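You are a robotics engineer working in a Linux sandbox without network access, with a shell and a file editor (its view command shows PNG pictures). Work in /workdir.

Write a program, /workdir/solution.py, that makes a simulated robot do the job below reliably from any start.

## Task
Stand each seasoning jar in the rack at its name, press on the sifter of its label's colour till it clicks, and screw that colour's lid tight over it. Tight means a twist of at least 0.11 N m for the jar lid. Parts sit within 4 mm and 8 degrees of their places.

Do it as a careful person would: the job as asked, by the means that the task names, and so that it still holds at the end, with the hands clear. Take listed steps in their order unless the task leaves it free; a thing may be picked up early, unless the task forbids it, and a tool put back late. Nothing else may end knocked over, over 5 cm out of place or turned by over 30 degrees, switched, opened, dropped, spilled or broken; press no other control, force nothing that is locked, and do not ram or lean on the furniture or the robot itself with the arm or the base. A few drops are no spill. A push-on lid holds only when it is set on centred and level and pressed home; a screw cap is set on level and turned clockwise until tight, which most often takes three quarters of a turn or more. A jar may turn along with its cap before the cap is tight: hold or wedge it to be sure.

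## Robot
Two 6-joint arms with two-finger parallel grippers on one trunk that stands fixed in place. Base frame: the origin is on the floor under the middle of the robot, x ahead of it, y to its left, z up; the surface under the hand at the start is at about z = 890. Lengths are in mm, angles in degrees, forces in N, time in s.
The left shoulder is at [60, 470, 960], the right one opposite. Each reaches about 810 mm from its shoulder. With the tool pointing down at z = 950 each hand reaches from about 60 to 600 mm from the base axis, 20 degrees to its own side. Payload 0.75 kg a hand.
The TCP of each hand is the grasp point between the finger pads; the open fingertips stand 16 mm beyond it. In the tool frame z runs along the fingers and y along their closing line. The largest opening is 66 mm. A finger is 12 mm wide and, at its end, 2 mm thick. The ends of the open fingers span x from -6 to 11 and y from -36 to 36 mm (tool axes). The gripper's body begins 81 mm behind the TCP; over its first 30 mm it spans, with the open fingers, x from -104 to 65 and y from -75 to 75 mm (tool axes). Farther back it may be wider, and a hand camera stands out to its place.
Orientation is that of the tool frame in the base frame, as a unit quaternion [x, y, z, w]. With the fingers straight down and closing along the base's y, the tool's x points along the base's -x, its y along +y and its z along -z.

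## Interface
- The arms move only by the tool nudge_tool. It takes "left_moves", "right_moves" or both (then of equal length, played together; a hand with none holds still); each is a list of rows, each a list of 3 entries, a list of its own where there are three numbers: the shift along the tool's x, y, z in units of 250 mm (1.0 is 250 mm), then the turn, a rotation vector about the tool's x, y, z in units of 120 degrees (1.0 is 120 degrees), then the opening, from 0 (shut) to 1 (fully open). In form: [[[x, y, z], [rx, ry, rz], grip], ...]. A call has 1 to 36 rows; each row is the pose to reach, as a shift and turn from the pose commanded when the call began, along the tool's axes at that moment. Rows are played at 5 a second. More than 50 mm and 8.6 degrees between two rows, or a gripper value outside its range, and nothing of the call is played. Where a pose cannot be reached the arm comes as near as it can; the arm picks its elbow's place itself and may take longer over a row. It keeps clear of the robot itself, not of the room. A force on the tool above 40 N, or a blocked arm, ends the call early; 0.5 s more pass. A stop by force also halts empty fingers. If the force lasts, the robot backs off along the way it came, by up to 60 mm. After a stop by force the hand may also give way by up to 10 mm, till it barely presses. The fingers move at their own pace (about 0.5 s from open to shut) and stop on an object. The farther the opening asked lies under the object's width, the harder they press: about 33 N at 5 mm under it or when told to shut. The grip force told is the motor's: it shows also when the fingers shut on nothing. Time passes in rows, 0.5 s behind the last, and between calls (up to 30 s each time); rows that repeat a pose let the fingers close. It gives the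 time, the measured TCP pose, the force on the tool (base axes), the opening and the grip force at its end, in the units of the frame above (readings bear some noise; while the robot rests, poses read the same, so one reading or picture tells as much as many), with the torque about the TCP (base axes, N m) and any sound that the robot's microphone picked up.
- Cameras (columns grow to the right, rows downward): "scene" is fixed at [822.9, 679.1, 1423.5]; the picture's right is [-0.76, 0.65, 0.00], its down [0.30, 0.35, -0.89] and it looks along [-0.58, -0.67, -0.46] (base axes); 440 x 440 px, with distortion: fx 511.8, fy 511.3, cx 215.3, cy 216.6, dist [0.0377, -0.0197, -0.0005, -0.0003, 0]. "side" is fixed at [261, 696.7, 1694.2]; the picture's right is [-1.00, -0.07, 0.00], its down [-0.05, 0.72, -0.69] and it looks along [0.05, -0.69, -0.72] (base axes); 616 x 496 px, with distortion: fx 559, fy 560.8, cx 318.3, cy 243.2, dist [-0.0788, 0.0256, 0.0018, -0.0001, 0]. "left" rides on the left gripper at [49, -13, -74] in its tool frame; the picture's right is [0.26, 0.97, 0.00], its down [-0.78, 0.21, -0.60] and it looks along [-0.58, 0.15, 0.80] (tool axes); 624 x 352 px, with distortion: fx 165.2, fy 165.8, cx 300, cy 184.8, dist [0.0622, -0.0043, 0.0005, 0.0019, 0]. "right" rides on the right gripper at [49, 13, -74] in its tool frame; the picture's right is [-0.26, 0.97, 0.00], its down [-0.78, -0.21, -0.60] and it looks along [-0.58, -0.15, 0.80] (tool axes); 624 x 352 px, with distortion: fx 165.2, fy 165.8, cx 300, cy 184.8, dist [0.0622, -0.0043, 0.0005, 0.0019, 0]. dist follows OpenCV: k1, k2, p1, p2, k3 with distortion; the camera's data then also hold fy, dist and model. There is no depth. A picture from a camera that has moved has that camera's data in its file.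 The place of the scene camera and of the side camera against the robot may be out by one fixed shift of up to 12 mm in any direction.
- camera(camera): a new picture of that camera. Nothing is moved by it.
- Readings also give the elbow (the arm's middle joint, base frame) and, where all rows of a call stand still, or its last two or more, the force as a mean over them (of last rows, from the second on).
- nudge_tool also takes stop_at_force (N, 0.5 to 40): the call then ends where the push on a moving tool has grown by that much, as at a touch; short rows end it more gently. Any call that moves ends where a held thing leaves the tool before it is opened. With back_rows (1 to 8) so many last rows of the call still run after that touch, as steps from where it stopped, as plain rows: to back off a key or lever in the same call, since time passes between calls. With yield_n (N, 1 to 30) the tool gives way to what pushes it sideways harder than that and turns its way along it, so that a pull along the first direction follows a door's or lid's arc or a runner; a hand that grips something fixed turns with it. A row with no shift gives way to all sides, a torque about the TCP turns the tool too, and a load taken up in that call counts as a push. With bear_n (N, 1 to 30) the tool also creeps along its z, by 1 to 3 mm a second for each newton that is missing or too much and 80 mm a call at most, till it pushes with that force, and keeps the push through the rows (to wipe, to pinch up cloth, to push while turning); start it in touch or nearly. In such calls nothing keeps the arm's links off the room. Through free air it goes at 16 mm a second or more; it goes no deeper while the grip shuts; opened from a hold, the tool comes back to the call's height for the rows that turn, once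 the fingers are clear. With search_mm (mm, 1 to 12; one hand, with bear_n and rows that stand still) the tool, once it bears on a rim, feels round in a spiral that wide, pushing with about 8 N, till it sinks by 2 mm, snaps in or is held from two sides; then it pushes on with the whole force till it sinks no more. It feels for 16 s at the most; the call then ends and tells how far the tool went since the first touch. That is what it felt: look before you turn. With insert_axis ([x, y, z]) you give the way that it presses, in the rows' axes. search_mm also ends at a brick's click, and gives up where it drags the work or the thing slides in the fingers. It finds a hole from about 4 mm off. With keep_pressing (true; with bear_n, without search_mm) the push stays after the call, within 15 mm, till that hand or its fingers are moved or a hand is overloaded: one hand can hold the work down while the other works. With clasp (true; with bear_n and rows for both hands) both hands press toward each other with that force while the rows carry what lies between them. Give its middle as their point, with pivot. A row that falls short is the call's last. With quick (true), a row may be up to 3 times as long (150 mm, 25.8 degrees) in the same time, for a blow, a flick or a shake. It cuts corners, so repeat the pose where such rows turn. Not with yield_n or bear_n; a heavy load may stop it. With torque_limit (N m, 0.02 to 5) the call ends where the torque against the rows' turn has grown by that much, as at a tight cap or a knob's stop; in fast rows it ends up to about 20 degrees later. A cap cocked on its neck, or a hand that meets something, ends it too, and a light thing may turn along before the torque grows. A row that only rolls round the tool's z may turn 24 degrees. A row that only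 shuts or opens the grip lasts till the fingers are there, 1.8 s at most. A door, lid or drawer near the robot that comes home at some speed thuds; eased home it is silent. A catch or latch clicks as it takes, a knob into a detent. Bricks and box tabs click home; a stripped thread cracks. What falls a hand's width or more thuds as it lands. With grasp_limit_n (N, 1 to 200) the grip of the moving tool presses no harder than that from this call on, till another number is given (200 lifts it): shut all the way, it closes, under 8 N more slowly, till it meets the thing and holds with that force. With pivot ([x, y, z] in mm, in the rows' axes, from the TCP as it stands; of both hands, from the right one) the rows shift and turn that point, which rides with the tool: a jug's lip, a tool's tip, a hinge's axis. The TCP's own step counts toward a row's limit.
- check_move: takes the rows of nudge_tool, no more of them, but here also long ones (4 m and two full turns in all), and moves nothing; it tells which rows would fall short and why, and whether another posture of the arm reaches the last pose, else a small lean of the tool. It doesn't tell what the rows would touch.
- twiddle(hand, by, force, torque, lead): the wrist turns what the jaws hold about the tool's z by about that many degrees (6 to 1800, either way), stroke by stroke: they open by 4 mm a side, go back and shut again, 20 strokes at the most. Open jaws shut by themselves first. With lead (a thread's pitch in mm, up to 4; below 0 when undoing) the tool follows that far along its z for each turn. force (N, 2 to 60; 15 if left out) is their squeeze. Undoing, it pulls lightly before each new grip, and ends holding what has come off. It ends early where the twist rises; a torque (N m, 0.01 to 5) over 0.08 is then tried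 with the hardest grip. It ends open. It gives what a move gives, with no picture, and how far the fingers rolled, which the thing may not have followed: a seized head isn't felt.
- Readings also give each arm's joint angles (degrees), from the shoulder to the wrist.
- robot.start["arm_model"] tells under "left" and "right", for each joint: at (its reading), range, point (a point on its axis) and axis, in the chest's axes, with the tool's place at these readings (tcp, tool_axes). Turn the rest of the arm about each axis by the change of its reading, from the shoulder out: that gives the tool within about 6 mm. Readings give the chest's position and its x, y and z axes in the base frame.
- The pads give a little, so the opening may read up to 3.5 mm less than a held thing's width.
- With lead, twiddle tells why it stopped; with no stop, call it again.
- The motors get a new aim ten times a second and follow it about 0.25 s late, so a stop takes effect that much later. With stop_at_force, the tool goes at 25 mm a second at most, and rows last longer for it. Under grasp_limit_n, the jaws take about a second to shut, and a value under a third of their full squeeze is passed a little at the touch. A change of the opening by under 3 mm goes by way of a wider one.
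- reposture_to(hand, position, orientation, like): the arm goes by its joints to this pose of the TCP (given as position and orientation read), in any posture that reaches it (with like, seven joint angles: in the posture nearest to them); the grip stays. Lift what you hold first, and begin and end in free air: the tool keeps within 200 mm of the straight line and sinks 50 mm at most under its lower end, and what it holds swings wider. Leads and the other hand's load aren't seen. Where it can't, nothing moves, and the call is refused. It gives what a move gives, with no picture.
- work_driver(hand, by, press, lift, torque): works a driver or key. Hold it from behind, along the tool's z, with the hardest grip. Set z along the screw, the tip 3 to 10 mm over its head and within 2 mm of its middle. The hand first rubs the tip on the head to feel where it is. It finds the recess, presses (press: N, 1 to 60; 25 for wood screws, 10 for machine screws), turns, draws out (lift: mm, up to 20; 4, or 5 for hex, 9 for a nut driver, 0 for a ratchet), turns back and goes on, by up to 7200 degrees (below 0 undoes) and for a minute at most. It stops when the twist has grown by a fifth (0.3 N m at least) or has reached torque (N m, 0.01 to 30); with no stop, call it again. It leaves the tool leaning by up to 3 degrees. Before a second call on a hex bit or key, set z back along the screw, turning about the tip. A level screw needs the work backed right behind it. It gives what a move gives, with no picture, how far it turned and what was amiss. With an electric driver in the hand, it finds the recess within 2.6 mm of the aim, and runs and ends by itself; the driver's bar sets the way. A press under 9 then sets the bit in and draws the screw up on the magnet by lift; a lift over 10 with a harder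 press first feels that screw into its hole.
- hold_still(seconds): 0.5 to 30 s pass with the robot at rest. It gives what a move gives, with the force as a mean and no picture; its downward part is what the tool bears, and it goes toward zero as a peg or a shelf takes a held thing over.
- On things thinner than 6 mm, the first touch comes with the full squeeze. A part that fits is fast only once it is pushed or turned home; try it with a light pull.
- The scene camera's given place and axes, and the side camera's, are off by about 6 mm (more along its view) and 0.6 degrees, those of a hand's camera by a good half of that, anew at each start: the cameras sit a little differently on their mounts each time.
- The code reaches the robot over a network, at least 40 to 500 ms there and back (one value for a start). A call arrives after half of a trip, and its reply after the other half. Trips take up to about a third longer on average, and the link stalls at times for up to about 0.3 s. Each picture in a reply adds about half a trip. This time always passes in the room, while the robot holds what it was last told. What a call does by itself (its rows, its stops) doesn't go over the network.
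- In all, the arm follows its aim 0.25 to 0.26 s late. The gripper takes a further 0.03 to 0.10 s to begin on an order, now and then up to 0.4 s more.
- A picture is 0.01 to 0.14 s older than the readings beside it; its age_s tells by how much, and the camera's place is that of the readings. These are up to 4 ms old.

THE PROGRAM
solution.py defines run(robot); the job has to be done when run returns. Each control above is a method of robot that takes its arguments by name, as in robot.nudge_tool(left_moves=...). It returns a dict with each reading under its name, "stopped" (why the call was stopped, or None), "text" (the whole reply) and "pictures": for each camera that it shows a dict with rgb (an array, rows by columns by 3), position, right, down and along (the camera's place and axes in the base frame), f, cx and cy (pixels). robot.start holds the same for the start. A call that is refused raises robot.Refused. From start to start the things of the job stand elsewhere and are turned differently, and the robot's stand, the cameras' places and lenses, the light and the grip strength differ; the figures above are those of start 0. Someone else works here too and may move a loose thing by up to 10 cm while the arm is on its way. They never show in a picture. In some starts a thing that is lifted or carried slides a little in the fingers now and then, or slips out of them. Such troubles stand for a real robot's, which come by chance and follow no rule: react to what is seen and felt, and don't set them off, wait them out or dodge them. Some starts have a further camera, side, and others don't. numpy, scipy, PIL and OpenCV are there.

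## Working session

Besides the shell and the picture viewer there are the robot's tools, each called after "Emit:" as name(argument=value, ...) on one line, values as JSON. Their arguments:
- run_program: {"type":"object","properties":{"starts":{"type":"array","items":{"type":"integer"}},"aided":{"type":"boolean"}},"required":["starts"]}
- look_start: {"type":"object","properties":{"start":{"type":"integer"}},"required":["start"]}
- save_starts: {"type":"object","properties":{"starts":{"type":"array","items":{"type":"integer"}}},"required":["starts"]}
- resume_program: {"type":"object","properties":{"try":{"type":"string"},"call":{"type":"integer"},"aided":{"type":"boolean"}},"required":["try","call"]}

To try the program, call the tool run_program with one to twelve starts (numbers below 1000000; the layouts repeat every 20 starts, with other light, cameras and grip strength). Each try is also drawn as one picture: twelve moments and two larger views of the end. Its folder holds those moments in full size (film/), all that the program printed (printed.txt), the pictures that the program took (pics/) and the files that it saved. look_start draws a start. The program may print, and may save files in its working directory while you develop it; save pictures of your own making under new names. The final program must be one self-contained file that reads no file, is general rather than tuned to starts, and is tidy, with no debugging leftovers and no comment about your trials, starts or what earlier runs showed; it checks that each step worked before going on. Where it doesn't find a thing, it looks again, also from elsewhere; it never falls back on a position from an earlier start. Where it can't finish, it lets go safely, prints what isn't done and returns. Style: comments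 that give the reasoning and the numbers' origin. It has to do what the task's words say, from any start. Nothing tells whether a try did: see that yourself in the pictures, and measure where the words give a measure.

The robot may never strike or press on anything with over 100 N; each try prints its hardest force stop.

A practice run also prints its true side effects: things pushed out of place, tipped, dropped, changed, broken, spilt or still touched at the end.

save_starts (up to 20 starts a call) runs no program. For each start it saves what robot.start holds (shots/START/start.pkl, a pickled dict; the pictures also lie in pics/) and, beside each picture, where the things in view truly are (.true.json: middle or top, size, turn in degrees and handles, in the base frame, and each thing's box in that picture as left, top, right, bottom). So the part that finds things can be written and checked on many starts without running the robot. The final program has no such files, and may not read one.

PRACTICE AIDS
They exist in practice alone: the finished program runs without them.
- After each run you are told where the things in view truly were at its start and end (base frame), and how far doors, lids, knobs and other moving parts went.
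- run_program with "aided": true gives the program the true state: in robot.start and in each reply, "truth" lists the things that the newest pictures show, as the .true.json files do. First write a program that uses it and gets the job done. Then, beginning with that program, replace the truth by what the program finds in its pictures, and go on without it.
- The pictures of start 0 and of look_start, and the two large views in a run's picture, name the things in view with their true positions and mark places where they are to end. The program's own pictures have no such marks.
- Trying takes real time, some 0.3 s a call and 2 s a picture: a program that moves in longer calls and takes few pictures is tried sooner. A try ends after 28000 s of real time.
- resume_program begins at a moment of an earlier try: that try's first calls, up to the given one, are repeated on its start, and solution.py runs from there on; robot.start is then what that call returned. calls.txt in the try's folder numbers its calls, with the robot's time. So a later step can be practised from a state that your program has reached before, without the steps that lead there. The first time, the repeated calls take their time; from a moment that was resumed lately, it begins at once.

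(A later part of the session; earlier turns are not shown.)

```bash
cd /workdir && ls && cat mk.sh && ls src && ls runs | tail -15 && grep -h 'pull' runs/030_*/trace.txt | head -60
```

```text
dev
mk.sh
ov.py
ov.txt
pics
runs
shots
solution.py
src
start0
t1.py
#!/bin/bash
# mk.sh dev [run call] | mk.sh final
cd /workdir
cat src/[a-w]_*.py | python3 -c "
import sys,re
s=sys.stdin.read(); s=re.sub(r'\n+(# -{20,})',r'\n\n\n\1',s); sys.stdout.write(s)" > /tmp/final.py
if [ "$1" = dev ]; then cat /tmp/final.py dev/rec.py dev/trace.py > solution.py; [ -n "$2" ] && echo "RESUME=('$2',$3)" >> solution.py; else cp /tmp/final.py solution.py; fi
python3 -c "compile(open('solution.py').read(),'s','exec')" && wc -l solution.py
a_geometry.py
b_pictures.py
c_things.py
d_scene.py
e_arm.py
f_bench.py
g_plan.py
h_job.py
029_start258
029_start261
029_start264
029_start267
029_start270
030_start253
030_start256
030_start257
030_start258
030_start259
030_start260
030_start262
030_start263
030_start265
030_start266
185    pull fit 0.91 half 7.9 margin -7.0 (410.5 -60.1 900.9 y-93.7 t1.0) e-t [-1.   0.4  0.9] z939.0 y86.0 t0
185    pull -> False
185 !!TROUBLE press_sifter (pulled unpressed)
323    pull fit 0.89 half 4.5 margin 1.6 (422.1 84.6 906.1 y-94.5 t0.2) e-t [-1.8 -0.4 -2.9] z948.0 y85.0 t1
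324    pull -> True
361    pull fit 0.85 half 4.6 margin 2.4 (427.5 157.4 907.0 y-94.1 t0.1) e-t [-2.4  0.4 -2. ] z948.0 y-5.0 t1
362    pull -> True
230    pull fit 0.88 half 6.0 margin -6.7 (420.2 -98.4 899.4 y-90.4 t0.5) e-t [-0.5 -0.3 -0.6] z939.0 y90.0 t0
230    pull -> False
230 !!TROUBLE press_sifter (pulled unpressed)
338    pull fit 0.88 half 6.2 margin 3.9 (422.6 116.2 910.1 y-90.9 t1.1) e-t [ 1.3 -2.  -2. ] z951.0 y-91.0 t0
339    pull -> True
291    pull fit 0.85 half 4.2 margin 2.1 (440.6 -129.2 906.3 y90.2 t0.5) e-t [ 3.4  2.1 -1.7] z947.0 y90.0 t1
292    pull -> True
367    pull fit 0.87 half 6.4 margin -7.8 (436.5 15.6 898.6 y89.8 t2.0) e-t [ 0.9  0.5 -1.5] z939.0 y-90.0 t0
367    pull -> False
367 !!TROUBLE press_sifter (pulled unpressed)
444    pull fit 0.89 half 3.0 margin 1.1 (437.2 88.3 904.1 y90.9 t0.4) e-t [-0.1  0.3 -1.9] z945.0 y-90.0 t1
445    pull -> True
284    pull fit 0.89 half 5.6 margin 4.3 (495.6 -159.8 909.9 y-85.1 t0.2) e-t [-5.5 -2.8 -1.1] z950.0 y-85.0 t1
285    pull -> True
317    pull fit 0.88 half 4.7 margin -5.6 (489.6 -87.9 899.1 y-84.5 t0.5) e-t [-5.2 -3.7 -0.9] z939.0 y96.0 t0
317    pull -> False
317 !!TROUBLE press_sifter (pulled unpressed)
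442    pull fit 0.87 half 7.9 margin 7.5 (478.3 55.7 915.4 y-84.9 t0.2) e-t [-4.7 -4.5 -0.6] z955.0 y-84.0 t1
443    pull -> True
272    pull fit 0.89 half 5.8 margin 2.9 (496.2 -121.8 908.7 y-87.6 t0.7) e-t [ 1.4  3.6 -2.3] z950.0 y-178.0 t0
273    pull -> True
316    pull fit 0.89 half 6.4 margin 4.0 (493.6 -49.1 910.4 y-88.2 t0.3) e-t [ 0.7  4.1 -1.6] z951.0 y92.0 t0
317    pull -> True
342    pull fit 0.89 half 4.3 margin -5.4 (491.4 22.5 898.9 y-88.9 t0.2) e-t [ 0.3  2.5 -1.1] z939.0 y-179.0 t0
342    pull -> False
342 !!TROUBLE press_sifter (pulled unpressed)
303    pull fit 0.88 half 3.9 margin 0.1 (471.2 -31.2 904.1 y-88.5 t0.9) e-t [17.7  9.6 -3.9] z947.0 y91.0 t1
304    pull -> True
333    pull fit 0.89 half 4.4 margin 3.7 (471.4 41.3 908.1 y-88.7 t0.3) e-t [17.4  8.1 -0.9] z948.0 y91.0 t0
334    pull -> True
395    pull fit 0.88 half 7.0 margin -8.1 (471.4 111.1 898.9 y-89.1 t0.6) e-t [17.7  8.4 -1.1] z939.0 y91.0 t0
395    pull -> False
395 !!TROUBLE press_sifter (pulled unpressed)
275    pull fit 0.93 half 4.8 margin 4.5 (420.3 -5.1 909.2 y-93.9 t1.0) e-t [-4.1 -4.3  0.2] z948.0 y-95.0 t0
276    pull -> True
304    pull fit 0.87 half 6.7 margin -8.1 (425.4 65.4 898.5 y-93.1 t1.0) e-t [-4.  -4.8 -1.5] z939.0 y177.0 t0
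304    pull -> False
304 !!TROUBLE press_sifter (pulled unpressed)
399    pull fit 0.86 half 5.6 margin 4.2 (434.9 209.5 909.8 y-93.4 t1.2) e-t [-4.9 -4.4 -1.2] z950.0 y-4.0 t2
400    pull -> True
212    pull fit 0.87 half 5.5 margin -6.0 (476.3 -140.5 899.6 y-89.5 t0.3) e-t [11.4  6.7 -0.4] z939.0 y-180.0 t0
212    pull -> False
212 !!TROUBLE press_sifter (pulled unpressed)
312    pull fit 0.91 half 6.1 margin 3.6 (474.3 3.6 909.7 y-89.0 t1.0) e-t [11.1  7.  -3.3] z952.0 y91.0 t2
313    pull -> True
344    pull fit 0.88 half 4.3 margin 1.1 (473.1 75.3 905.4 y-89.6 t0.7) e-t [10.5  4.4 -3.6] z948.0 y-89.0 t0
345    pull -> True
418    pull fit 0.90 half 5.5 margin -5.8 (560.2 -58.2 899.7 y-88.8 t0.4) e-t [ 2.1 -5.9 -0.3] z939.0 y-178.0 t0
418    pull -> False
418 !!TROUBLE press_sifter (pulled unpressed)
569    pull fit 0.90 half 7.0 margin 4.5 (558.6 85.1 911.5 y-89.0 t0.3) e-t [ 4.8 -7.  -3.5] z954.0 y92.0 t3
570    pull -> True
607    pull fit 0.88 half 4.0 margin 2.6 (555.4 158.1 906.7 y-89.3 t0.4) e-t [ 4.2 -6.1 -1.3] z947.0 y1.0 t1
```

```bash
cd /workdir && ./mk.sh final && cp solution.py /tmp/final_031.py && cp -r src /tmp/src_031 && grep -n -i -E 'truth|trace|RESUME|open\(|pickle|debug|start [0-9]' solution.py | head -20
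```

```text
1774 solution.py
```

Emit:
run_program(starts=[298,285,286,287,292,293,295,297,299,300,302,303])

```text
start 298: the program ran to its end; ended at 1256 s after 717 calls; force stops 0; side effects: none; picture: runs/031_start298/film.png
truly, at the start (base frame, mm): seasoning rack middle [484.0, -49.0, 904.0], turned -85.0 degrees; chilli jar middle [451.0, 155.0, 929.0], turned -82.0 degrees; sesame jar middle [487.0, 240.0, 929.0], turned -76.0 degrees; seaweed jar middle [573.0, 264.0, 929.0], turned 83.0 degrees; sea salt jar middle [380.0, 106.0, 929.0], turned -76.0 degrees; jar sifter middle [365.0, -117.0, 896.0], turned 46.0 degrees; jar lid middle [354.0, -382.0, 904.0], turned -132.0 degrees; jar sifter middle [379.0, 20.0, 896.0], turned -23.0 degrees; jar lid middle [453.0, -306.0, 904.0], turned -135.0 degrees; jar sifter middle [386.0, -192.0, 896.0], turned -58.0 degrees; jar lid middle [322.0, -291.0, 904.0], turned -138.0 degrees; jar sifter middle [365.0, -51.0, 896.0], turned 17.0 degrees; jar lid middle [445.0, -402.0, 904.0], turned 53.0 degrees; kitchen scale tare button middle [604.0, -145.0, 909.0], slid to -0.0 (shut 0.0, open 2.0); cereal bowl middle [640.0, -280.0, 921.0], turned -90.0 degrees; mug middle [630.0, -480.0, 937.0], turned 110.0 degrees
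truly, at the end (base frame, mm): seasoning rack middle [484.0, -49.0, 904.0], turned -85.0 degrees; chilli jar middle [482.0, 60.0, 939.0], turned -83.0 degrees; sesame jar middle [488.0, -12.0, 939.0], turned -85.0 degrees; seaweed jar middle [495.0, -83.0, 939.0], turned 6.0 degrees; sea salt jar middle [503.0, -156.0, 939.0], turned -86.0 degrees; jar sifter middle [482.0, 60.0, 976.0], turned 68.0 degrees; jar lid middle [482.0, 60.0, 972.0], turned -46.0 degrees; jar sifter middle [488.0, -12.0, 976.0], turned -33.0 degrees; jar lid middle [488.0, -12.0, 972.0], turned -115.0 degrees; jar sifter middle [495.0, -83.0, 976.0], turned -57.0 degrees; jar lid middle [495.0, -83.0, 972.0], turned -133.0 degrees; jar sifter middle [503.0, -156.0, 976.0], turned -2.0 degrees; jar lid middle [503.0, -156.0, 972.0], turned 75.0 degrees; mug middle [630.0, -480.0, 937.0], turned 110.0 degrees; cereal bowl middle [640.0, -280.0, 921.0], turned -90.0 degrees; teaspoon middle [570.0, 150.0, 897.0], turned -90.0 degrees
truly, parts that move: kitchen scale tare button slides from 0 (shut) to 2 (open) mm: -0 at the start, -0 to -0 on the way, -0 at the end; cutlery drawer slides from 0 (shut) to 420 (open) mm: 0 at the start, 0 to 0 on the way, 0 at the end; kettle switch turns from 0 (shut) to 14 (open) degrees: 0 at the start, 0 to 0 on the way, 0 at the end; kettle lid turns from 0 (shut) to 82 (open) degrees: -0 at the start, -0 to -0 on the way, -0 at the end

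start 285: the program ran to its end; ended at 1178 s after 773 calls; force stops 0; side effects: none; picture: runs/031_start285/film.png
truly, at the start (base frame, mm): seasoning rack middle [547.0, 55.0, 904.0], turned -88.0 degrees; chilli jar middle [492.0, 309.0, 929.0], turned 21.0 degrees; sesame jar middle [415.0, 383.0, 929.0], turned 132.0 degrees; seaweed jar middle [536.0, 402.0, 929.0], turned 37.0 degrees; sea salt jar middle [407.0, 247.0, 929.0], turned -171.0 degrees; jar sifter middle [404.0, 19.0, 896.0], turned -157.0 degrees; jar lid middle [414.0, -300.0, 904.0], turned -156.0 degrees; jar sifter middle [416.0, 172.0, 896.0], turned -60.0 degrees; jar lid middle [563.0, -144.0, 904.0], turned -12.0 degrees; jar sifter middle [462.0, -40.0, 896.0], turned -174.0 degrees; jar lid middle [451.0, -161.0, 904.0], turned 142.0 degrees; jar sifter middle [400.0, 114.0, 896.0], turned 90.0 degrees; jar lid middle [561.0, -292.0, 904.0], turned 91.0 degrees
truly, at the end (base frame, mm): seasoning rack middle [547.0, 55.0, 904.0], turned -88.0 degrees; chilli jar middle [551.0, 164.0, 939.0], turned 2.0 degrees; sesame jar middle [554.0, 92.0, 939.0], turned 94.0 degrees; seaweed jar middle [557.0, 20.0, 939.0], turned 3.0 degrees; sea salt jar middle [558.0, -53.0, 939.0], turned -178.0 degrees; jar sifter middle [551.0, 164.0, 976.0], turned -136.0 degrees; jar lid middle [551.0, 164.0, 972.0], turned -110.0 degrees; jar sifter middle [554.0, 92.0, 976.0], turned -57.0 degrees; jar lid middle [554.0, 92.0, 972.0], turned 21.0 degrees; jar sifter middle [557.0, 20.0, 976.0], turned -167.0 degrees; jar lid middle [557.0, 20.0, 972.0], turned 150.0 degrees; jar sifter middle [558.0, -53.0, 976.0], turned 66.0 degrees; jar lid middle [558.0, -53.0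, 972.0], turned 109.0 degrees; teaspoon middle [620.0, 300.0, 897.0], turned -90.0 degrees; mug middle [680.0, -330.0, 937.0], turned 110.0 degrees
truly, parts that move: kitchen scale tare button slides from 0 (shut) to 2 (open) mm: -0 at the start, -0 to -0 on the way, -0 at the end; kettle switch turns from 0 (shut) to 14 (open) degrees: 0 at the start, 0 to 0 on the way, 0 at the end; kettle lid turns from 0 (shut) to 82 (open) degrees: -0 at the start, -0 to -0 on the way, -0 at the end

start 286: the program ran to its end; ended at 1059 s after 688 calls; force stops 0; side effects: none; picture: runs/031_start286/film.png
truly, at the start (base frame, mm): seasoning rack middle [445.0, 9.0, 904.0], turned 88.0 degrees; chilli jar middle [425.0, 240.0, 929.0], turned -89.0 degrees; sesame jar middle [302.0, 360.0, 929.0], turned 113.0 degrees; seaweed jar middle [415.0, 316.0, 929.0], turned -83.0 degrees; sea salt jar middle [322.0, 242.0, 929.0], turned 139.0 degrees; jar sifter middle [286.0, -15.0, 896.0], turned 57.0 degrees; jar lid middle [337.0, -323.0, 904.0], turned -179.0 degrees; jar sifter middle [317.0, 154.0, 896.0], turned -75.0 degrees; jar lid middle [432.0, -220.0, 904.0], turned 21.0 degrees; jar sifter middle [352.0, -70.0, 896.0], turned -116.0 degrees; jar lid middle [300.0, -176.0, 904.0], turned 157.0 degrees; jar sifter middle [353.0, 51.0, 896.0], turned -180.0 degrees; jar lid middle [424.0, -341.0, 904.0], turned 67.0 degrees; kitchen scale tare button middle [554.0, -45.0, 909.0], slid to -0.0 (shut 0.0, open 2.0); teaspoon middle [520.0, 250.0, 897.0], turned -90.0 degrees; cereal bowl middle [590.0, -180.0, 921.0], turned -90.0 degrees
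truly, at the end (base frame, mm): seasoning rack middle [445.0, 9.0, 904.0], turned 88.0 degrees; chilli jar middle [433.0, -98.0, 939.0], turned -92.0 degrees; sesame jar middle [435.0, -27.0, 939.0], turned 88.0 degrees; seaweed jar middle [437.0, 46.0, 939.0], turned -92.0 degrees; sea salt jar middle [441.0, 117.0, 939.0], turned 179.0 degrees; jar sifter middle [433.0, -98.0, 976.0], turned 35.0 degrees; jar lid middle [433.0, -98.0, 972.0], turned -168.0 degrees; jar sifter middle [435.0, -27.0, 976.0], turned -77.0 degrees; jar lid middle [435.0, -27.0, 972.0], turned 34.0 degrees; jar sifter middle [437.0, 46.0, 976.0], turned -102.0 degrees; jar lid middle [437.0, 46.0, 972.0], turned 161.0 degrees; jar sifter middle [441.0, 117.0, 976.0], turned -165.0 degrees; jar lid middle [441.0, 117.0, 972.0], turned 134.0 degrees; teaspoon middle [520.0, 250.0, 897.0], turned -90.0 degrees; mug middle [580.0, -380.0, 937.0], turned 110.0 degrees; kettle switch middle [613.0, 213.0, 928.0], turned to 0.0 degrees (shut 0.0, open 14.0)
truly, parts that move: kitchen scale tare button slides from 0 (shut) to 2 (open) mm: -0 at the start, -0 to -0 on the way, -0 at the end; kettle switch turns from 0 (shut) to 14 (open) degrees: 0 at the start, 0 to 0 on the way, 0 at the end; kettle lid turns from 0 (shut) to 82 (open) degrees: -0 at the start, -0 to -0 on the way, -0 at the end; cutlery drawer slides from 0 (shut) to 420 (open) mm: 0 at the start, 0 to 0 on the way, 0 at the end
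press sifter green - the green sifter is not fast

start 287: the program ran to its end; ended at 1014 s after 596 calls; force stops 0; side effects: none; picture: runs/031_start287/film.png
truly, at the start (base frame, mm): seasoning rack middle [439.0, -27.0, 904.0], turned -98.0 degrees; chilli jar middle [406.0, 221.0, 929.0], turned -94.0 degrees; sesame jar middle [354.0, 324.0, 929.0], turned -8.0 degrees; seaweed jar middle [420.0, 312.0, 929.0], turned -92.0 degrees; sea salt jar middle [327.0, 147.0, 929.0], turned -82.0 degrees; jar sifter middle [326.0, -45.0, 896.0], turned -10.0 degrees; jar lid middle [329.0, -341.0, 904.0], turned -11.0 degrees; jar sifter middle [334.0, 210.0, 896.0], turned -177.0 degrees; jar lid middle [429.0, -241.0, 904.0], turned -61.0 degrees; jar sifter middle [323.0, -140.0, 896.0], turned -9.0 degrees; jar lid middle [327.0, -221.0, 904.0], turned -84.0 degrees; jar sifter middle [321.0, 32.0, 896.0], turned -103.0 degrees; jar lid middle [414.0, -356.0, 904.0], turned 172.0 degrees; cereal bowl middle [590.0, -180.0, 921.0], turned -90.0 degrees; mug middle [580.0, -380.0, 937.0], turned 110.0 degrees; teaspoon middle [520.0, 250.0, 897.0], turned -90.0 degrees
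truly, at the end (base frame, mm): seasoning rack middle [439.0, -27.0, 904.0], turned -98.0 degrees; chilli jar middle [462.0, 79.0, 939.0], turned -99.0 degrees; sesame jar middle [452.0, 8.0, 939.0], turned -7.0 degrees; seaweed jar middle [441.0, -65.0, 939.0], turned -98.0 degrees; sea salt jar middle [433.0, -135.0, 939.0], turned -98.0 degrees; jar sifter middle [462.0, 79.0, 976.0], turned 6.0 degrees; jar lid middle [462.0, 79.0, 972.0], turned -39.0 degrees; jar sifter middle [452.0, 8.0, 976.0], turned -177.0 degrees; jar lid middle [452.0, 8.0, 972.0], turned -38.0 degrees; jar sifter middle [441.0, -65.0, 976.0], turned -17.0 degrees; jar lid middle [441.0, -65.0, 972.0], turned -83.0 degrees; jar sifter middle [433.0, -135.0, 976.0], turned -125.0 degrees; jar lid middle [433.0, -135.0, 972.0], turned -167.0 degrees; mug middle [580.0, -380.0, 937.0], turned 110.0 degrees; teaspoon middle [520.0, 250.0, 897.0], turned -90.0 degrees; kettle switch middle [613.0, 213.0, 928.0], turned to 0.0 degrees (shut 0.0, open 14.0)
truly, parts that move: kettle lid turns from 0 (shut) to 82 (open) degrees: -0 at the start, -0 to -0 on the way, -0 at the end; kettle switch turns from 0 (shut) to 14 (open) degrees: 0 at the start, 0 to 0 on the way, 0 at the end; kitchen scale tare button slides from 0 (shut) to 2 (open) mm: -0 at the start, -0 to -0 on the way, -0 at the end; cutlery drawer slides from 0 (shut) to 420 (open) mm: 0 at the start, 0 to 0 on the way, 0 at the end

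start 292: the program ran to its end; ended at 1086 s after 671 calls; force stops 0; side effects: none; picture: runs/031_start292/film.png
truly, at the start (base frame, mm): seasoning rack middle [530.0, 63.0, 904.0], turned -90.0 degrees; chilli jar middle [558.0, 287.0, 929.0], turned -146.0 degrees; sesame jar middle [463.0, 321.0, 929.0], turned 126.0 degrees; seaweed jar middle [551.0, 409.0, 929.0], turned 32.0 degrees; sea salt jar middle [440.0, 241.0, 929.0], turned 127.0 degrees; jar sifter middle [406.0, 36.0, 896.0], turned -82.0 degrees; jar lid middle [444.0, -341.0, 904.0], turned -64.0 degrees; jar sifter middle [435.0, 149.0, 896.0], turned -96.0 degrees; jar lid middle [505.0, -149.0, 904.0], turned 123.0 degrees; jar sifter middle [441.0, -38.0, 896.0], turned -72.0 degrees; jar lid middle [403.0, -108.0, 904.0], turned -172.0 degrees; jar sifter middle [420.0, 90.0, 896.0], turned -91.0 degrees; jar lid middle [447.0, -233.0, 904.0], turned -18.0 degrees; teaspoon middle [620.0, 300.0, 897.0], turned -90.0 degrees; kitchen scale tare button middle [654.0, 5.0, 909.0], slid to -0.0 (shut 0.0, open 2.0)
truly, at the end (base frame, mm): seasoning rack middle [531.0, 63.0, 904.0], turned -90.0 degrees; chilli jar middle [537.0, 172.0, 939.0], turned -179.0 degrees; sesame jar middle [538.0, 99.0, 939.0], turned 91.0 degrees; seaweed jar middle [538.0, 27.0, 939.0], turned 2.0 degrees; sea salt jar middle [539.0, -45.0, 939.0], turned 89.0 degrees; jar sifter middle [537.0, 172.0, 976.0], turned -62.0 degrees; jar lid middle [537.0, 172.0, 972.0], turned -8.0 degrees; jar sifter middle [538.0, 99.0, 976.0], turned -94.0 degrees; jar lid middle [538.0, 99.0, 972.0], turned 155.0 degrees; jar sifter middle [538.0, 27.0, 976.0], turned -64.0 degrees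; jar lid middle [538.0, 27.0, 972.0], turned -154.0 degrees; jar sifter middle [539.0, -45.0, 976.0], turned -110.0 degrees; jar lid middle [539.0, -45.0, 972.0], turned -14.0 degrees; teaspoon middle [620.0, 300.0, 897.0], turned -90.0 degrees; mug middle [680.0, -330.0, 937.0], turned 110.0 degrees
truly, parts that move: kitchen scale tare button slides from 0 (shut) to 2 (open) mm: -0 at the start, -0 to -0 on the way, -0 at the end; kettle switch turns from 0 (shut) to 14 (open) degrees: 0 at the start, 0 to 0 on the way, 0 at the end; kettle lid turns from 0 (shut) to 82 (open) degrees: -0 at the start, -0 to -0 on the way, -0 at the end

start 293: the program ran to its end; ended at 1095 s after 662 calls; force stops 0; side effects: none; picture: runs/031_start293/film.png
truly, at the start (base frame, mm): seasoning rack middle [414.0, 49.0, 904.0], turned -95.0 degrees; chilli jar middle [419.0, 281.0, 929.0], turned 52.0 degrees; sesame jar middle [314.0, 400.0, 929.0], turned 109.0 degrees; seaweed jar middle [404.0, 402.0, 929.0], turned -39.0 degrees; sea salt jar middle [310.0, 284.0, 929.0], turned 113.0 degrees; jar sifter middle [315.0, 16.0, 896.0], turned -92.0 degrees; jar lid middle [310.0, -274.0, 904.0], turned -30.0 degrees; jar sifter middle [314.0, 206.0, 896.0], turned 58.0 degrees; jar lid middle [468.0, -185.0, 904.0], turned -140.0 degrees; jar sifter middle [302.0, -64.0, 896.0], turned -66.0 degrees; jar lid middle [319.0, -151.0, 904.0], turned -101.0 degrees; jar sifter middle [306.0, 115.0, 896.0], turned -79.0 degrees; jar lid middle [459.0, -269.0, 904.0], turned -133.0 degrees; kitchen scale tare button middle [554.0, 5.0, 909.0], slid to -0.0 (shut 0.0, open 2.0); teaspoon middle [520.0, 300.0, 897.0], turned -90.0 degrees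; cereal bowl middle [590.0, -130.0, 921.0], turned -90.0 degrees
truly, at the end (base frame, mm): seasoning rack middle [414.0, 49.0, 904.0], turned -95.0 degrees; chilli jar middle [430.0, 155.0, 939.0], turned 85.0 degrees; sesame jar middle [425.0, 84.0, 939.0], turned 85.0 degrees; seaweed jar middle [418.0, 13.0, 939.0], turned -96.0 degrees; sea salt jar middle [412.0, -60.0, 939.0], turned 86.0 degrees; jar sifter middle [430.0, 155.0, 976.0], turned -74.0 degrees; jar lid middle [430.0, 155.0, 972.0], turned 12.0 degrees; jar sifter middle [425.0, 84.0, 976.0], turned 58.0 degrees; jar lid middle [425.0, 84.0, 972.0], turned -122.0 degrees; jar sifter middle [418.0, 13.0, 976.0], turned -52.0 degrees; jar lid middle [418.0, 13.0, 972.0], turned -96.0 degrees; jar sifter middle [412.0, -60.0, 976.0], turned -94.0 degrees; jar lid middle [412.0, -60.0, 972.0], turned -107.0 degrees; teaspoon middle [520.0, 300.0, 897.0], turned -90.0 degrees; mug middle [580.0, -330.0, 937.0], turned 110.0 degrees; kettle switch middle [614.0, 262.0, 928.0], turned to 0.0 degrees (shut 0.0, open 14.0)
truly, parts that move: kitchen scale tare button slides from 0 (shut) to 2 (open) mm: -0 at the start, -0 to -0 on the way, -0 at the end; kettle switch turns from 0 (shut) to 14 (open) degrees: 0 at the start, 0 to 0 on the way, 0 at the end; kettle lid turns from 0 (shut) to 82 (open) degrees: -0 at the start, -0 to -0 on the way, -0 at the end
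press sifter blue - the blue sifter has been moved

start 295: the program ran to its end; ended at 1141 s after 756 calls; force stops 0; side effects: none; picture: runs/031_start295/film.png
truly, at the start (base frame, mm): seasoning rack middle [473.0, 57.0, 904.0], turned -83.0 degrees; chilli jar middle [490.0, 281.0, 929.0], turned -150.0 degrees; sesame jar middle [425.0, 353.0, 929.0], turned -6.0 degrees; seaweed jar middle [495.0, 386.0, 929.0], turned -21.0 degrees; sea salt jar middle [406.0, 255.0, 929.0], turned -139.0 degrees; jar sifter middle [348.0, -40.0, 896.0], turned -54.0 degrees; jar lid middle [399.0, -292.0, 904.0], turned -74.0 degrees; jar sifter middle [310.0, 156.0, 896.0], turned -136.0 degrees; jar lid middle [511.0, -158.0, 904.0], turned -112.0 degrees; jar sifter middle [342.0, -123.0, 896.0], turned -2.0 degrees; jar lid middle [387.0, -194.0, 904.0], turned -144.0 degrees; jar sifter middle [354.0, 61.0, 896.0], turned -119.0 degrees; jar lid middle [477.0, -299.0, 904.0], turned -149.0 degrees; teaspoon middle [570.0, 300.0, 897.0], turned -90.0 degrees; kitchen scale tare button middle [604.0, 5.0, 909.0], slid to -0.0 (shut 0.0, open 2.0); cereal bowl middle [640.0, -130.0, 921.0], turned -90.0 degrees
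truly, at the end (base frame, mm): seasoning rack middle [473.0, 57.0, 904.0], turned -83.0 degrees; chilli jar middle [467.0, 164.0, 939.0], turned -172.0 degrees; sesame jar middle [475.0, 95.0, 939.0], turned 7.0 degrees; seaweed jar middle [485.0, 23.0, 939.0], turned -84.0 degrees; sea salt jar middle [494.0, -49.0, 939.0], turned -174.0 degrees; jar sifter middle [467.0, 164.0, 976.0], turned -30.0 degrees; jar lid middle [467.0, 164.0, 972.0], turned -26.0 degrees; jar sifter middle [475.0, 95.0, 976.0], turned -130.0 degrees; jar lid middle [475.0, 95.0, 972.0], turned -74.0 degrees; jar sifter middle [485.0, 23.0, 976.0], turned 13.0 degrees; jar lid middle [485.0, 23.0, 972.0], turned -139.0 degrees; jar sifter middle [494.0, -49.0, 976.0], turned -138.0 degrees; jar lid middle [494.0, -49.0, 972.0], turned -135.0 degrees; teaspoon middle [570.0, 300.0, 897.0], turned -90.0 degrees; mug middle [630.0, -330.0, 937.0], turned 110.0 degrees; kettle switch middle [664.0, 262.0, 928.0], turned to 0.0 degrees (shut 0.0, open 14.0)
truly, parts that move: kitchen scale tare button slides from 0 (shut) to 2 (open) mm: -0 at the start, -0 to -0 on the way, -0 at the end; kettle switch turns from 0 (shut) to 14 (open) degrees: 0 at the start, 0 to 0 on the way, 0 at the end; kettle lid turns from 0 (shut) to 82 (open) degrees: -0 at the start, -0 to -0 on the way, -0 at the end

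start 297: the program ran to its end; ended at 1088 s after 679 calls; force stops 0; side effects: none; picture: runs/031_start297/film.png
truly, at the start (base frame, mm): seasoning rack middle [446.0, -22.0, 904.0], turned 90.0 degrees; chilli jar middle [435.0, 193.0, 929.0], turned 142.0 degrees; sesame jar middle [300.0, 257.0, 929.0], turned 48.0 degrees; seaweed jar middle [424.0, 312.0, 929.0], turned -84.0 degrees; sea salt jar middle [274.0, 184.0, 929.0], turned -84.0 degrees; jar sifter middle [358.0, 53.0, 896.0], turned -171.0 degrees; jar lid middle [373.0, -376.0, 904.0], turned -40.0 degrees; jar sifter middle [335.0, 137.0, 896.0], turned 105.0 degrees; jar lid middle [415.0, -230.0, 904.0], turned 89.0 degrees; jar sifter middle [306.0, -15.0, 896.0], turned 50.0 degrees; jar lid middle [318.0, -242.0, 904.0], turned -98.0 degrees; jar sifter middle [303.0, 58.0, 896.0], turned -176.0 degrees; jar lid middle [469.0, -367.0, 904.0], turned -66.0 degrees; kitchen scale tare button middle [554.0, -45.0, 909.0], slid to -0.0 (shut 0.0, open 2.0); teaspoon middle [520.0, 250.0, 897.0], turned -90.0 degrees; cereal bowl middle [590.0, -180.0, 921.0], turned -90.0 degrees
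truly, at the end (base frame, mm): seasoning rack middle [446.0, -22.0, 904.0], turned 90.0 degrees; chilli jar middle [438.0, -130.0, 939.0], turned 92.0 degrees; sesame jar middle [437.0, -59.0, 939.0], turned 0.0 degrees; seaweed jar middle [438.0, 15.0, 939.0], turned -90.0 degrees; sea salt jar middle [437.0, 87.0, 939.0], turned -90.0 degrees; jar sifter middle [438.0, -130.0, 976.0], turned -158.0 degrees; jar lid middle [438.0, -130.0, 972.0], turned -12.0 degrees; jar sifter middle [437.0, -59.0, 976.0], turned 85.0 degrees; jar lid middle [437.0, -59.0, 972.0], turned 99.0 degrees; jar sifter middle [438.0, 15.0, 976.0], turned 67.0 degrees; jar lid middle [438.0, 15.0, 972.0], turned -88.0 degrees; jar sifter middle [437.0, 87.0, 976.0], turned -162.0 degrees; jar lid middle [437.0, 87.0, 972.0], turned -26.0 degrees; teaspoon middle [520.0, 250.0, 897.0], turned -90.0 degrees; mug middle [580.0, -380.0, 937.0], turned 110.0 degrees; kettle switch middle [613.0, 213.0, 928.0], turned to 0.0 degrees (shut 0.0, open 14.0)
truly, parts that move: kitchen scale tare button slides from 0 (shut) to 2 (open) mm: -0 at the start, -0 to -0 on the way, -0 at the end; kettle switch turns from 0 (shut) to 14 (open) degrees: 0 at the start, 0 to 0 on the way, 0 at the end; kettle lid turns from 0 (shut) to 82 (open) degrees: -0 at the start, -0 to -0 on the way, -0 at the end

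start 299: the program ran to its end; ended at 1060 s after 644 calls; force stops 0; side effects: none; picture: runs/031_start299/film.png
truly, at the start (base frame, mm): seasoning rack middle [485.0, -17.0, 904.0], turned -88.0 degrees; chilli jar middle [505.0, 181.0, 929.0], turned -19.0 degrees; sesame jar middle [394.0, 319.0, 929.0], turned -112.0 degrees; seaweed jar middle [482.0, 294.0, 929.0], turned 133.0 degrees; sea salt jar middle [325.0, 242.0, 929.0], turned -95.0 degrees; jar sifter middle [365.0, 22.0, 896.0], turned -171.0 degrees; jar lid middle [352.0, -335.0, 904.0], turned -68.0 degrees; jar sifter middle [429.0, 202.0, 896.0], turned -107.0 degrees; jar lid middle [507.0, -231.0, 904.0], turned 38.0 degrees; jar sifter middle [378.0, -116.0, 896.0], turned 103.0 degrees; jar lid middle [370.0, -260.0, 904.0], turned 19.0 degrees; jar sifter middle [362.0, 136.0, 896.0], turned -41.0 degrees; jar lid middle [483.0, -382.0, 904.0], turned -112.0 degrees; cereal bowl middle [640.0, -180.0, 921.0], turned -90.0 degrees; mug middle [630.0, -380.0, 937.0], turned 110.0 degrees; kitchen scale tare button middle [604.0, -45.0, 909.0], slid to -0.0 (shut 0.0, open 2.0)
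truly, at the end (base frame, mm): seasoning rack middle [485.0, -17.0, 904.0], turned -88.0 degrees; chilli jar middle [490.0, 92.0, 939.0], turned 2.0 degrees; sesame jar middle [492.0, 20.0, 939.0], turned -177.0 degrees; seaweed jar middle [493.0, -53.0, 939.0], turned 93.0 degrees; sea salt jar middle [495.0, -125.0, 939.0], turned -88.0 degrees; jar sifter middle [490.0, 92.0, 976.0], turned -159.0 degrees; jar lid middle [490.0, 92.0, 972.0], turned -22.0 degrees; jar sifter middle [492.0, 20.0, 976.0], turned -122.0 degrees; jar lid middle [492.0, 20.0, 972.0], turned 56.0 degrees; jar sifter middle [493.0, -53.0, 976.0], turned 96.0 degrees; jar lid middle [493.0, -53.0, 972.0], turned 28.0 degrees; jar sifter middle [495.0, -125.0, 976.0], turned -62.0 degrees; jar lid middle [495.0, -125.0, 972.0], turned -82.0 degrees; teaspoon middle [570.0, 250.0, 897.0], turned -90.0 degrees; mug middle [630.0, -380.0, 937.0], turned 110.0 degrees; cereal bowl middle [640.0, -180.0, 921.0], turned -90.0 degrees
truly, parts that move: kitchen scale tare button slides from 0 (shut) to 2 (open) mm: -0 at the start, -0 to -0 on the way, -0 at the end; kettle switch turns from 0 (shut) to 14 (open) degrees: 0 at the start, 0 to 0 on the way, 0 at the end; kettle lid turns from 0 (shut) to 82 (open) degrees: -0 at the start, -0 to -0 on the way, -0 at the end; cutlery drawer slides from 0 (shut) to 420 (open) mm: 0 at the start, 0 to 0 on the way, 0 at the end

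start 300: the program ran to its end; ended at 1458 s after 884 calls; force stops 0; side effects: none; picture: runs/031_start300/film.png
truly, at the start (base frame, mm): seasoning rack middle [447.0, -4.0, 904.0], turned -89.0 degrees; chilli jar middle [443.0, 215.0, 929.0], turned 124.0 degrees; sesame jar middle [342.0, 308.0, 929.0], turned 76.0 degrees; seaweed jar middle [440.0, 344.0, 929.0], turned 161.0 degrees; sea salt jar middle [308.0, 219.0, 929.0], turned 67.0 degrees; jar sifter middle [344.0, -75.0, 896.0], turned -99.0 degrees; jar lid middle [351.0, -388.0, 904.0], turned 124.0 degrees; jar sifter middle [350.0, 134.0, 896.0], turned 35.0 degrees; jar lid middle [466.0, -209.0, 904.0], turned -31.0 degrees; jar sifter middle [327.0, -150.0, 896.0], turned 1.0 degrees; jar lid middle [342.0, -244.0, 904.0], turned 75.0 degrees; jar sifter middle [339.0, 0.0, 896.0], turned 7.0 degrees; jar lid middle [428.0, -314.0, 904.0], turned 103.0 degrees; kitchen scale tare button middle [554.0, -45.0, 909.0], slid to -0.0 (shut 0.0, open 2.0); cereal bowl middle [590.0, -180.0, 921.0], turned -90.0 degrees; teaspoon middle [520.0, 250.0, 897.0], turned -90.0 degrees
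truly, at the end (base frame, mm): seasoning rack middle [447.0, -4.0, 904.0], turned -89.0 degrees; chilli jar middle [453.0, 105.0, 939.0], turned 90.0 degrees; sesame jar middle [454.0, 33.0, 939.0], turned 91.0 degrees; seaweed jar middle [456.0, -41.0, 939.0], turned 91.0 degrees; sea salt jar middle [456.0, -112.0, 939.0], turned 1.0 degrees; jar sifter middle [453.0, 105.0, 976.0], turned -85.0 degrees; jar lid middle [453.0, 105.0, 972.0], turned -172.0 degrees; jar sifter middle [454.0, 33.0, 976.0], turned 39.0 degrees; jar lid middle [454.0, 33.0, 972.0], turned -15.0 degrees; jar sifter middle [456.0, -41.0, 976.0], turned -8.0 degrees; jar lid middle [456.0, -41.0, 978.0], turned 81.0 degrees; jar sifter middle [456.0, -112.0, 976.0], turned -12.0 degrees; jar lid middle [456.0, -112.0, 972.0], turned 119.0 degrees; teaspoon middle [520.0, 250.0, 897.0], turned -90.0 degrees; mug middle [580.0, -380.0, 937.0], turned 110.0 degrees; kettle switch middle [613.0, 212.0, 928.0], turned to 0.0 degrees (shut 0.0, open 14.0)
truly, parts that move: kitchen scale tare button slides from 0 (shut) to 2 (open) mm: -0 at the start, -0 to -0 on the way, -0 at the end; kettle switch turns from 0 (shut) to 14 (open) degrees: 0 at the start, 0 to 0 on the way, 0 at the end; kettle lid turns from 0 (shut) to 82 (open) degrees: -0 at the start, -0 to -0 on the way, -0 at the end
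screw lid green - the green lid left the fingers
screw lid green - it was not found
screw lid green - it was not found
screw lid green - it was not found
screw lid green - it was not found
screw lid green - it was not found
screw lid green - it was not found
screw lid green - it was not found
Not done: the green jar has no tight lid; any later step on it is left out.

start 302: the program ran to its end; ended at 1150 s after 697 calls; force stops 0; side effects: none; picture: runs/031_start302/film.png
truly, at the start (base frame, mm): seasoning rack middle [425.0, 107.0, 904.0], turned -94.0 degrees; chilli jar middle [442.0, 314.0, 929.0], turned 29.0 degrees; sesame jar middle [327.0, 404.0, 929.0], turned -127.0 degrees; seaweed jar middle [513.0, 417.0, 929.0], turned -164.0 degrees; sea salt jar middle [323.0, 333.0, 929.0], turned -92.0 degrees; jar sifter middle [338.0, 68.0, 896.0], turned 88.0 degrees; jar lid middle [342.0, -216.0, 904.0], turned 57.0 degrees; jar sifter middle [321.0, 137.0, 896.0], turned -128.0 degrees; jar lid middle [474.0, -111.0, 904.0], turned -72.0 degrees; jar sifter middle [293.0, -70.0, 896.0], turned -68.0 degrees; jar lid middle [375.0, -101.0, 904.0], turned 88.0 degrees; jar sifter middle [324.0, 5.0, 896.0], turned -167.0 degrees; jar lid middle [367.0, -328.0, 904.0], turned -157.0 degrees; kitchen scale tare button middle [554.0, 5.0, 909.0], slid to -0.0 (shut 0.0, open 2.0); cereal bowl middle [590.0, -130.0, 921.0], turned -90.0 degrees; teaspoon middle [520.0, 300.0, 897.0], turned -90.0 degrees
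truly, at the end (base frame, mm): seasoning rack middle [425.0, 107.0, 904.0], turned -94.0 degrees; chilli jar middle [440.0, 214.0, 939.0], turned -4.0 degrees; sesame jar middle [435.0, 143.0, 939.0], turned 176.0 degrees; seaweed jar middle [430.0, 71.0, 939.0], turned 176.0 degrees; sea salt jar middle [424.0, -3.0, 939.0], turned -94.0 degrees; jar sifter middle [440.0, 214.0, 976.0], turned 104.0 degrees; jar lid middle [440.0, 214.0, 972.0], turned 113.0 degrees; jar sifter middle [435.0, 143.0, 976.0], turned -119.0 degrees; jar lid middle [435.0, 143.0, 972.0], turned -32.0 degrees; jar sifter middle [430.0, 71.0, 976.0], turned -53.0 degrees; jar lid middle [430.0, 71.0, 972.0], turned 79.0 degrees; jar sifter middle [424.0, -3.0, 976.0], turned -177.0 degrees; jar lid middle [424.0, -3.0, 972.0], turned -130.0 degrees; teaspoon middle [526.0, 299.0, 897.0], turned -92.0 degrees; mug middle [580.0, -330.0, 937.0], turned 110.0 degrees; kettle switch middle [614.0, 262.0, 928.0], turned to 0.0 degrees (shut 0.0, open 14.0)
truly, parts that move: kitchen scale tare button slides from 0 (shut) to 2 (open) mm: -0 at the start, -0 to -0 on the way, -0 at the end; kettle switch turns from 0 (shut) to 14 (open) degrees: 0 at the start, 0 to 0 on the way, 0 at the end; kettle lid turns from 0 (shut) to 82 (open) degrees: -0 at the start, -0 to -0 on the way, -0 at the end
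rack jar green - the green jar left the fingers
rack jar green - the green jar is not where it was thought to be

start 303: the program ran to its end; ended at 1340 s after 667 calls; force stops 0; side effects: none; picture: runs/031_start303/film.png
truly, at the start (base frame, mm): seasoning rack middle [457.0, -38.0, 904.0], turned -90.0 degrees; chilli jar middle [446.0, 195.0, 929.0], turned -54.0 degrees; sesame jar middle [382.0, 300.0, 929.0], turned 111.0 degrees; seaweed jar middle [463.0, 311.0, 929.0], turned 119.0 degrees; sea salt jar middle [348.0, 174.0, 929.0], turned -117.0 degrees; jar sifter middle [370.0, -80.0, 896.0], turned -92.0 degrees; jar lid middle [477.0, -452.0, 904.0], turned -146.0 degrees; jar sifter middle [364.0, 80.0, 896.0], turned -115.0 degrees; jar lid middle [501.0, -237.0, 904.0], turned 34.0 degrees; jar sifter middle [353.0, -146.0, 896.0], turned -79.0 degrees; jar lid middle [407.0, -235.0, 904.0], turned 110.0 degrees; jar sifter middle [352.0, -9.0, 896.0], turned 171.0 degrees; jar lid middle [412.0, -339.0, 904.0], turned 147.0 degrees; teaspoon middle [570.0, 200.0, 897.0], turned -90.0 degrees; kitchen scale tare button middle [604.0, -95.0, 909.0], slid to -0.0 (shut 0.0, open 2.0); cereal bowl middle [640.0, -230.0, 921.0], turned -90.0 degrees
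truly, at the end (base frame, mm): seasoning rack middle [457.0, -39.0, 904.0], turned -90.0 degrees; chilli jar middle [464.0, 70.0, 939.0], turned -89.0 degrees; sesame jar middle [464.0, -3.0, 939.0], turned 91.0 degrees; seaweed jar middle [465.0, -74.0, 939.0], turned 91.0 degrees; sea salt jar middle [466.0, -147.0, 939.0], turned -179.0 degrees; jar sifter middle [464.0, 70.0, 976.0], turned -80.0 degrees; jar lid middle [464.0, 70.0, 972.0], turned -92.0 degrees; jar sifter middle [464.0, -3.0, 976.0], turned -117.0 degrees; jar lid middle [464.0, -3.0, 972.0], turned 61.0 degrees; jar sifter middle [465.0, -74.0, 976.0], turned -76.0 degrees; jar lid middle [465.0, -74.0, 972.0], turned 120.0 degrees; jar sifter middle [466.0, -147.0, 976.0], turned 157.0 degrees; jar lid middle [466.0, -147.0, 972.0], turned 168.0 degrees; mug middle [630.0, -430.0, 937.0], turned 110.0 degrees; teaspoon middle [570.0, 200.0, 897.0], turned -90.0 degrees; cereal bowl middle [640.0, -230.0, 921.0], turned -90.0 degrees
truly, parts that move: kitchen scale tare button slides from 0 (shut) to 2 (open) mm: -0 at the start, -0 to -0 on the way, -0 at the end; kettle switch turns from 0 (shut) to 14 (open) degrees: 0 at the start, 0 to 0 on the way, 0 at the end; kettle lid turns from 0 (shut) to 82 (open) degrees: -0 at the start, -0 to -0 on the way, -0 at the end
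rack jar blue - the blue jar has been moved
```

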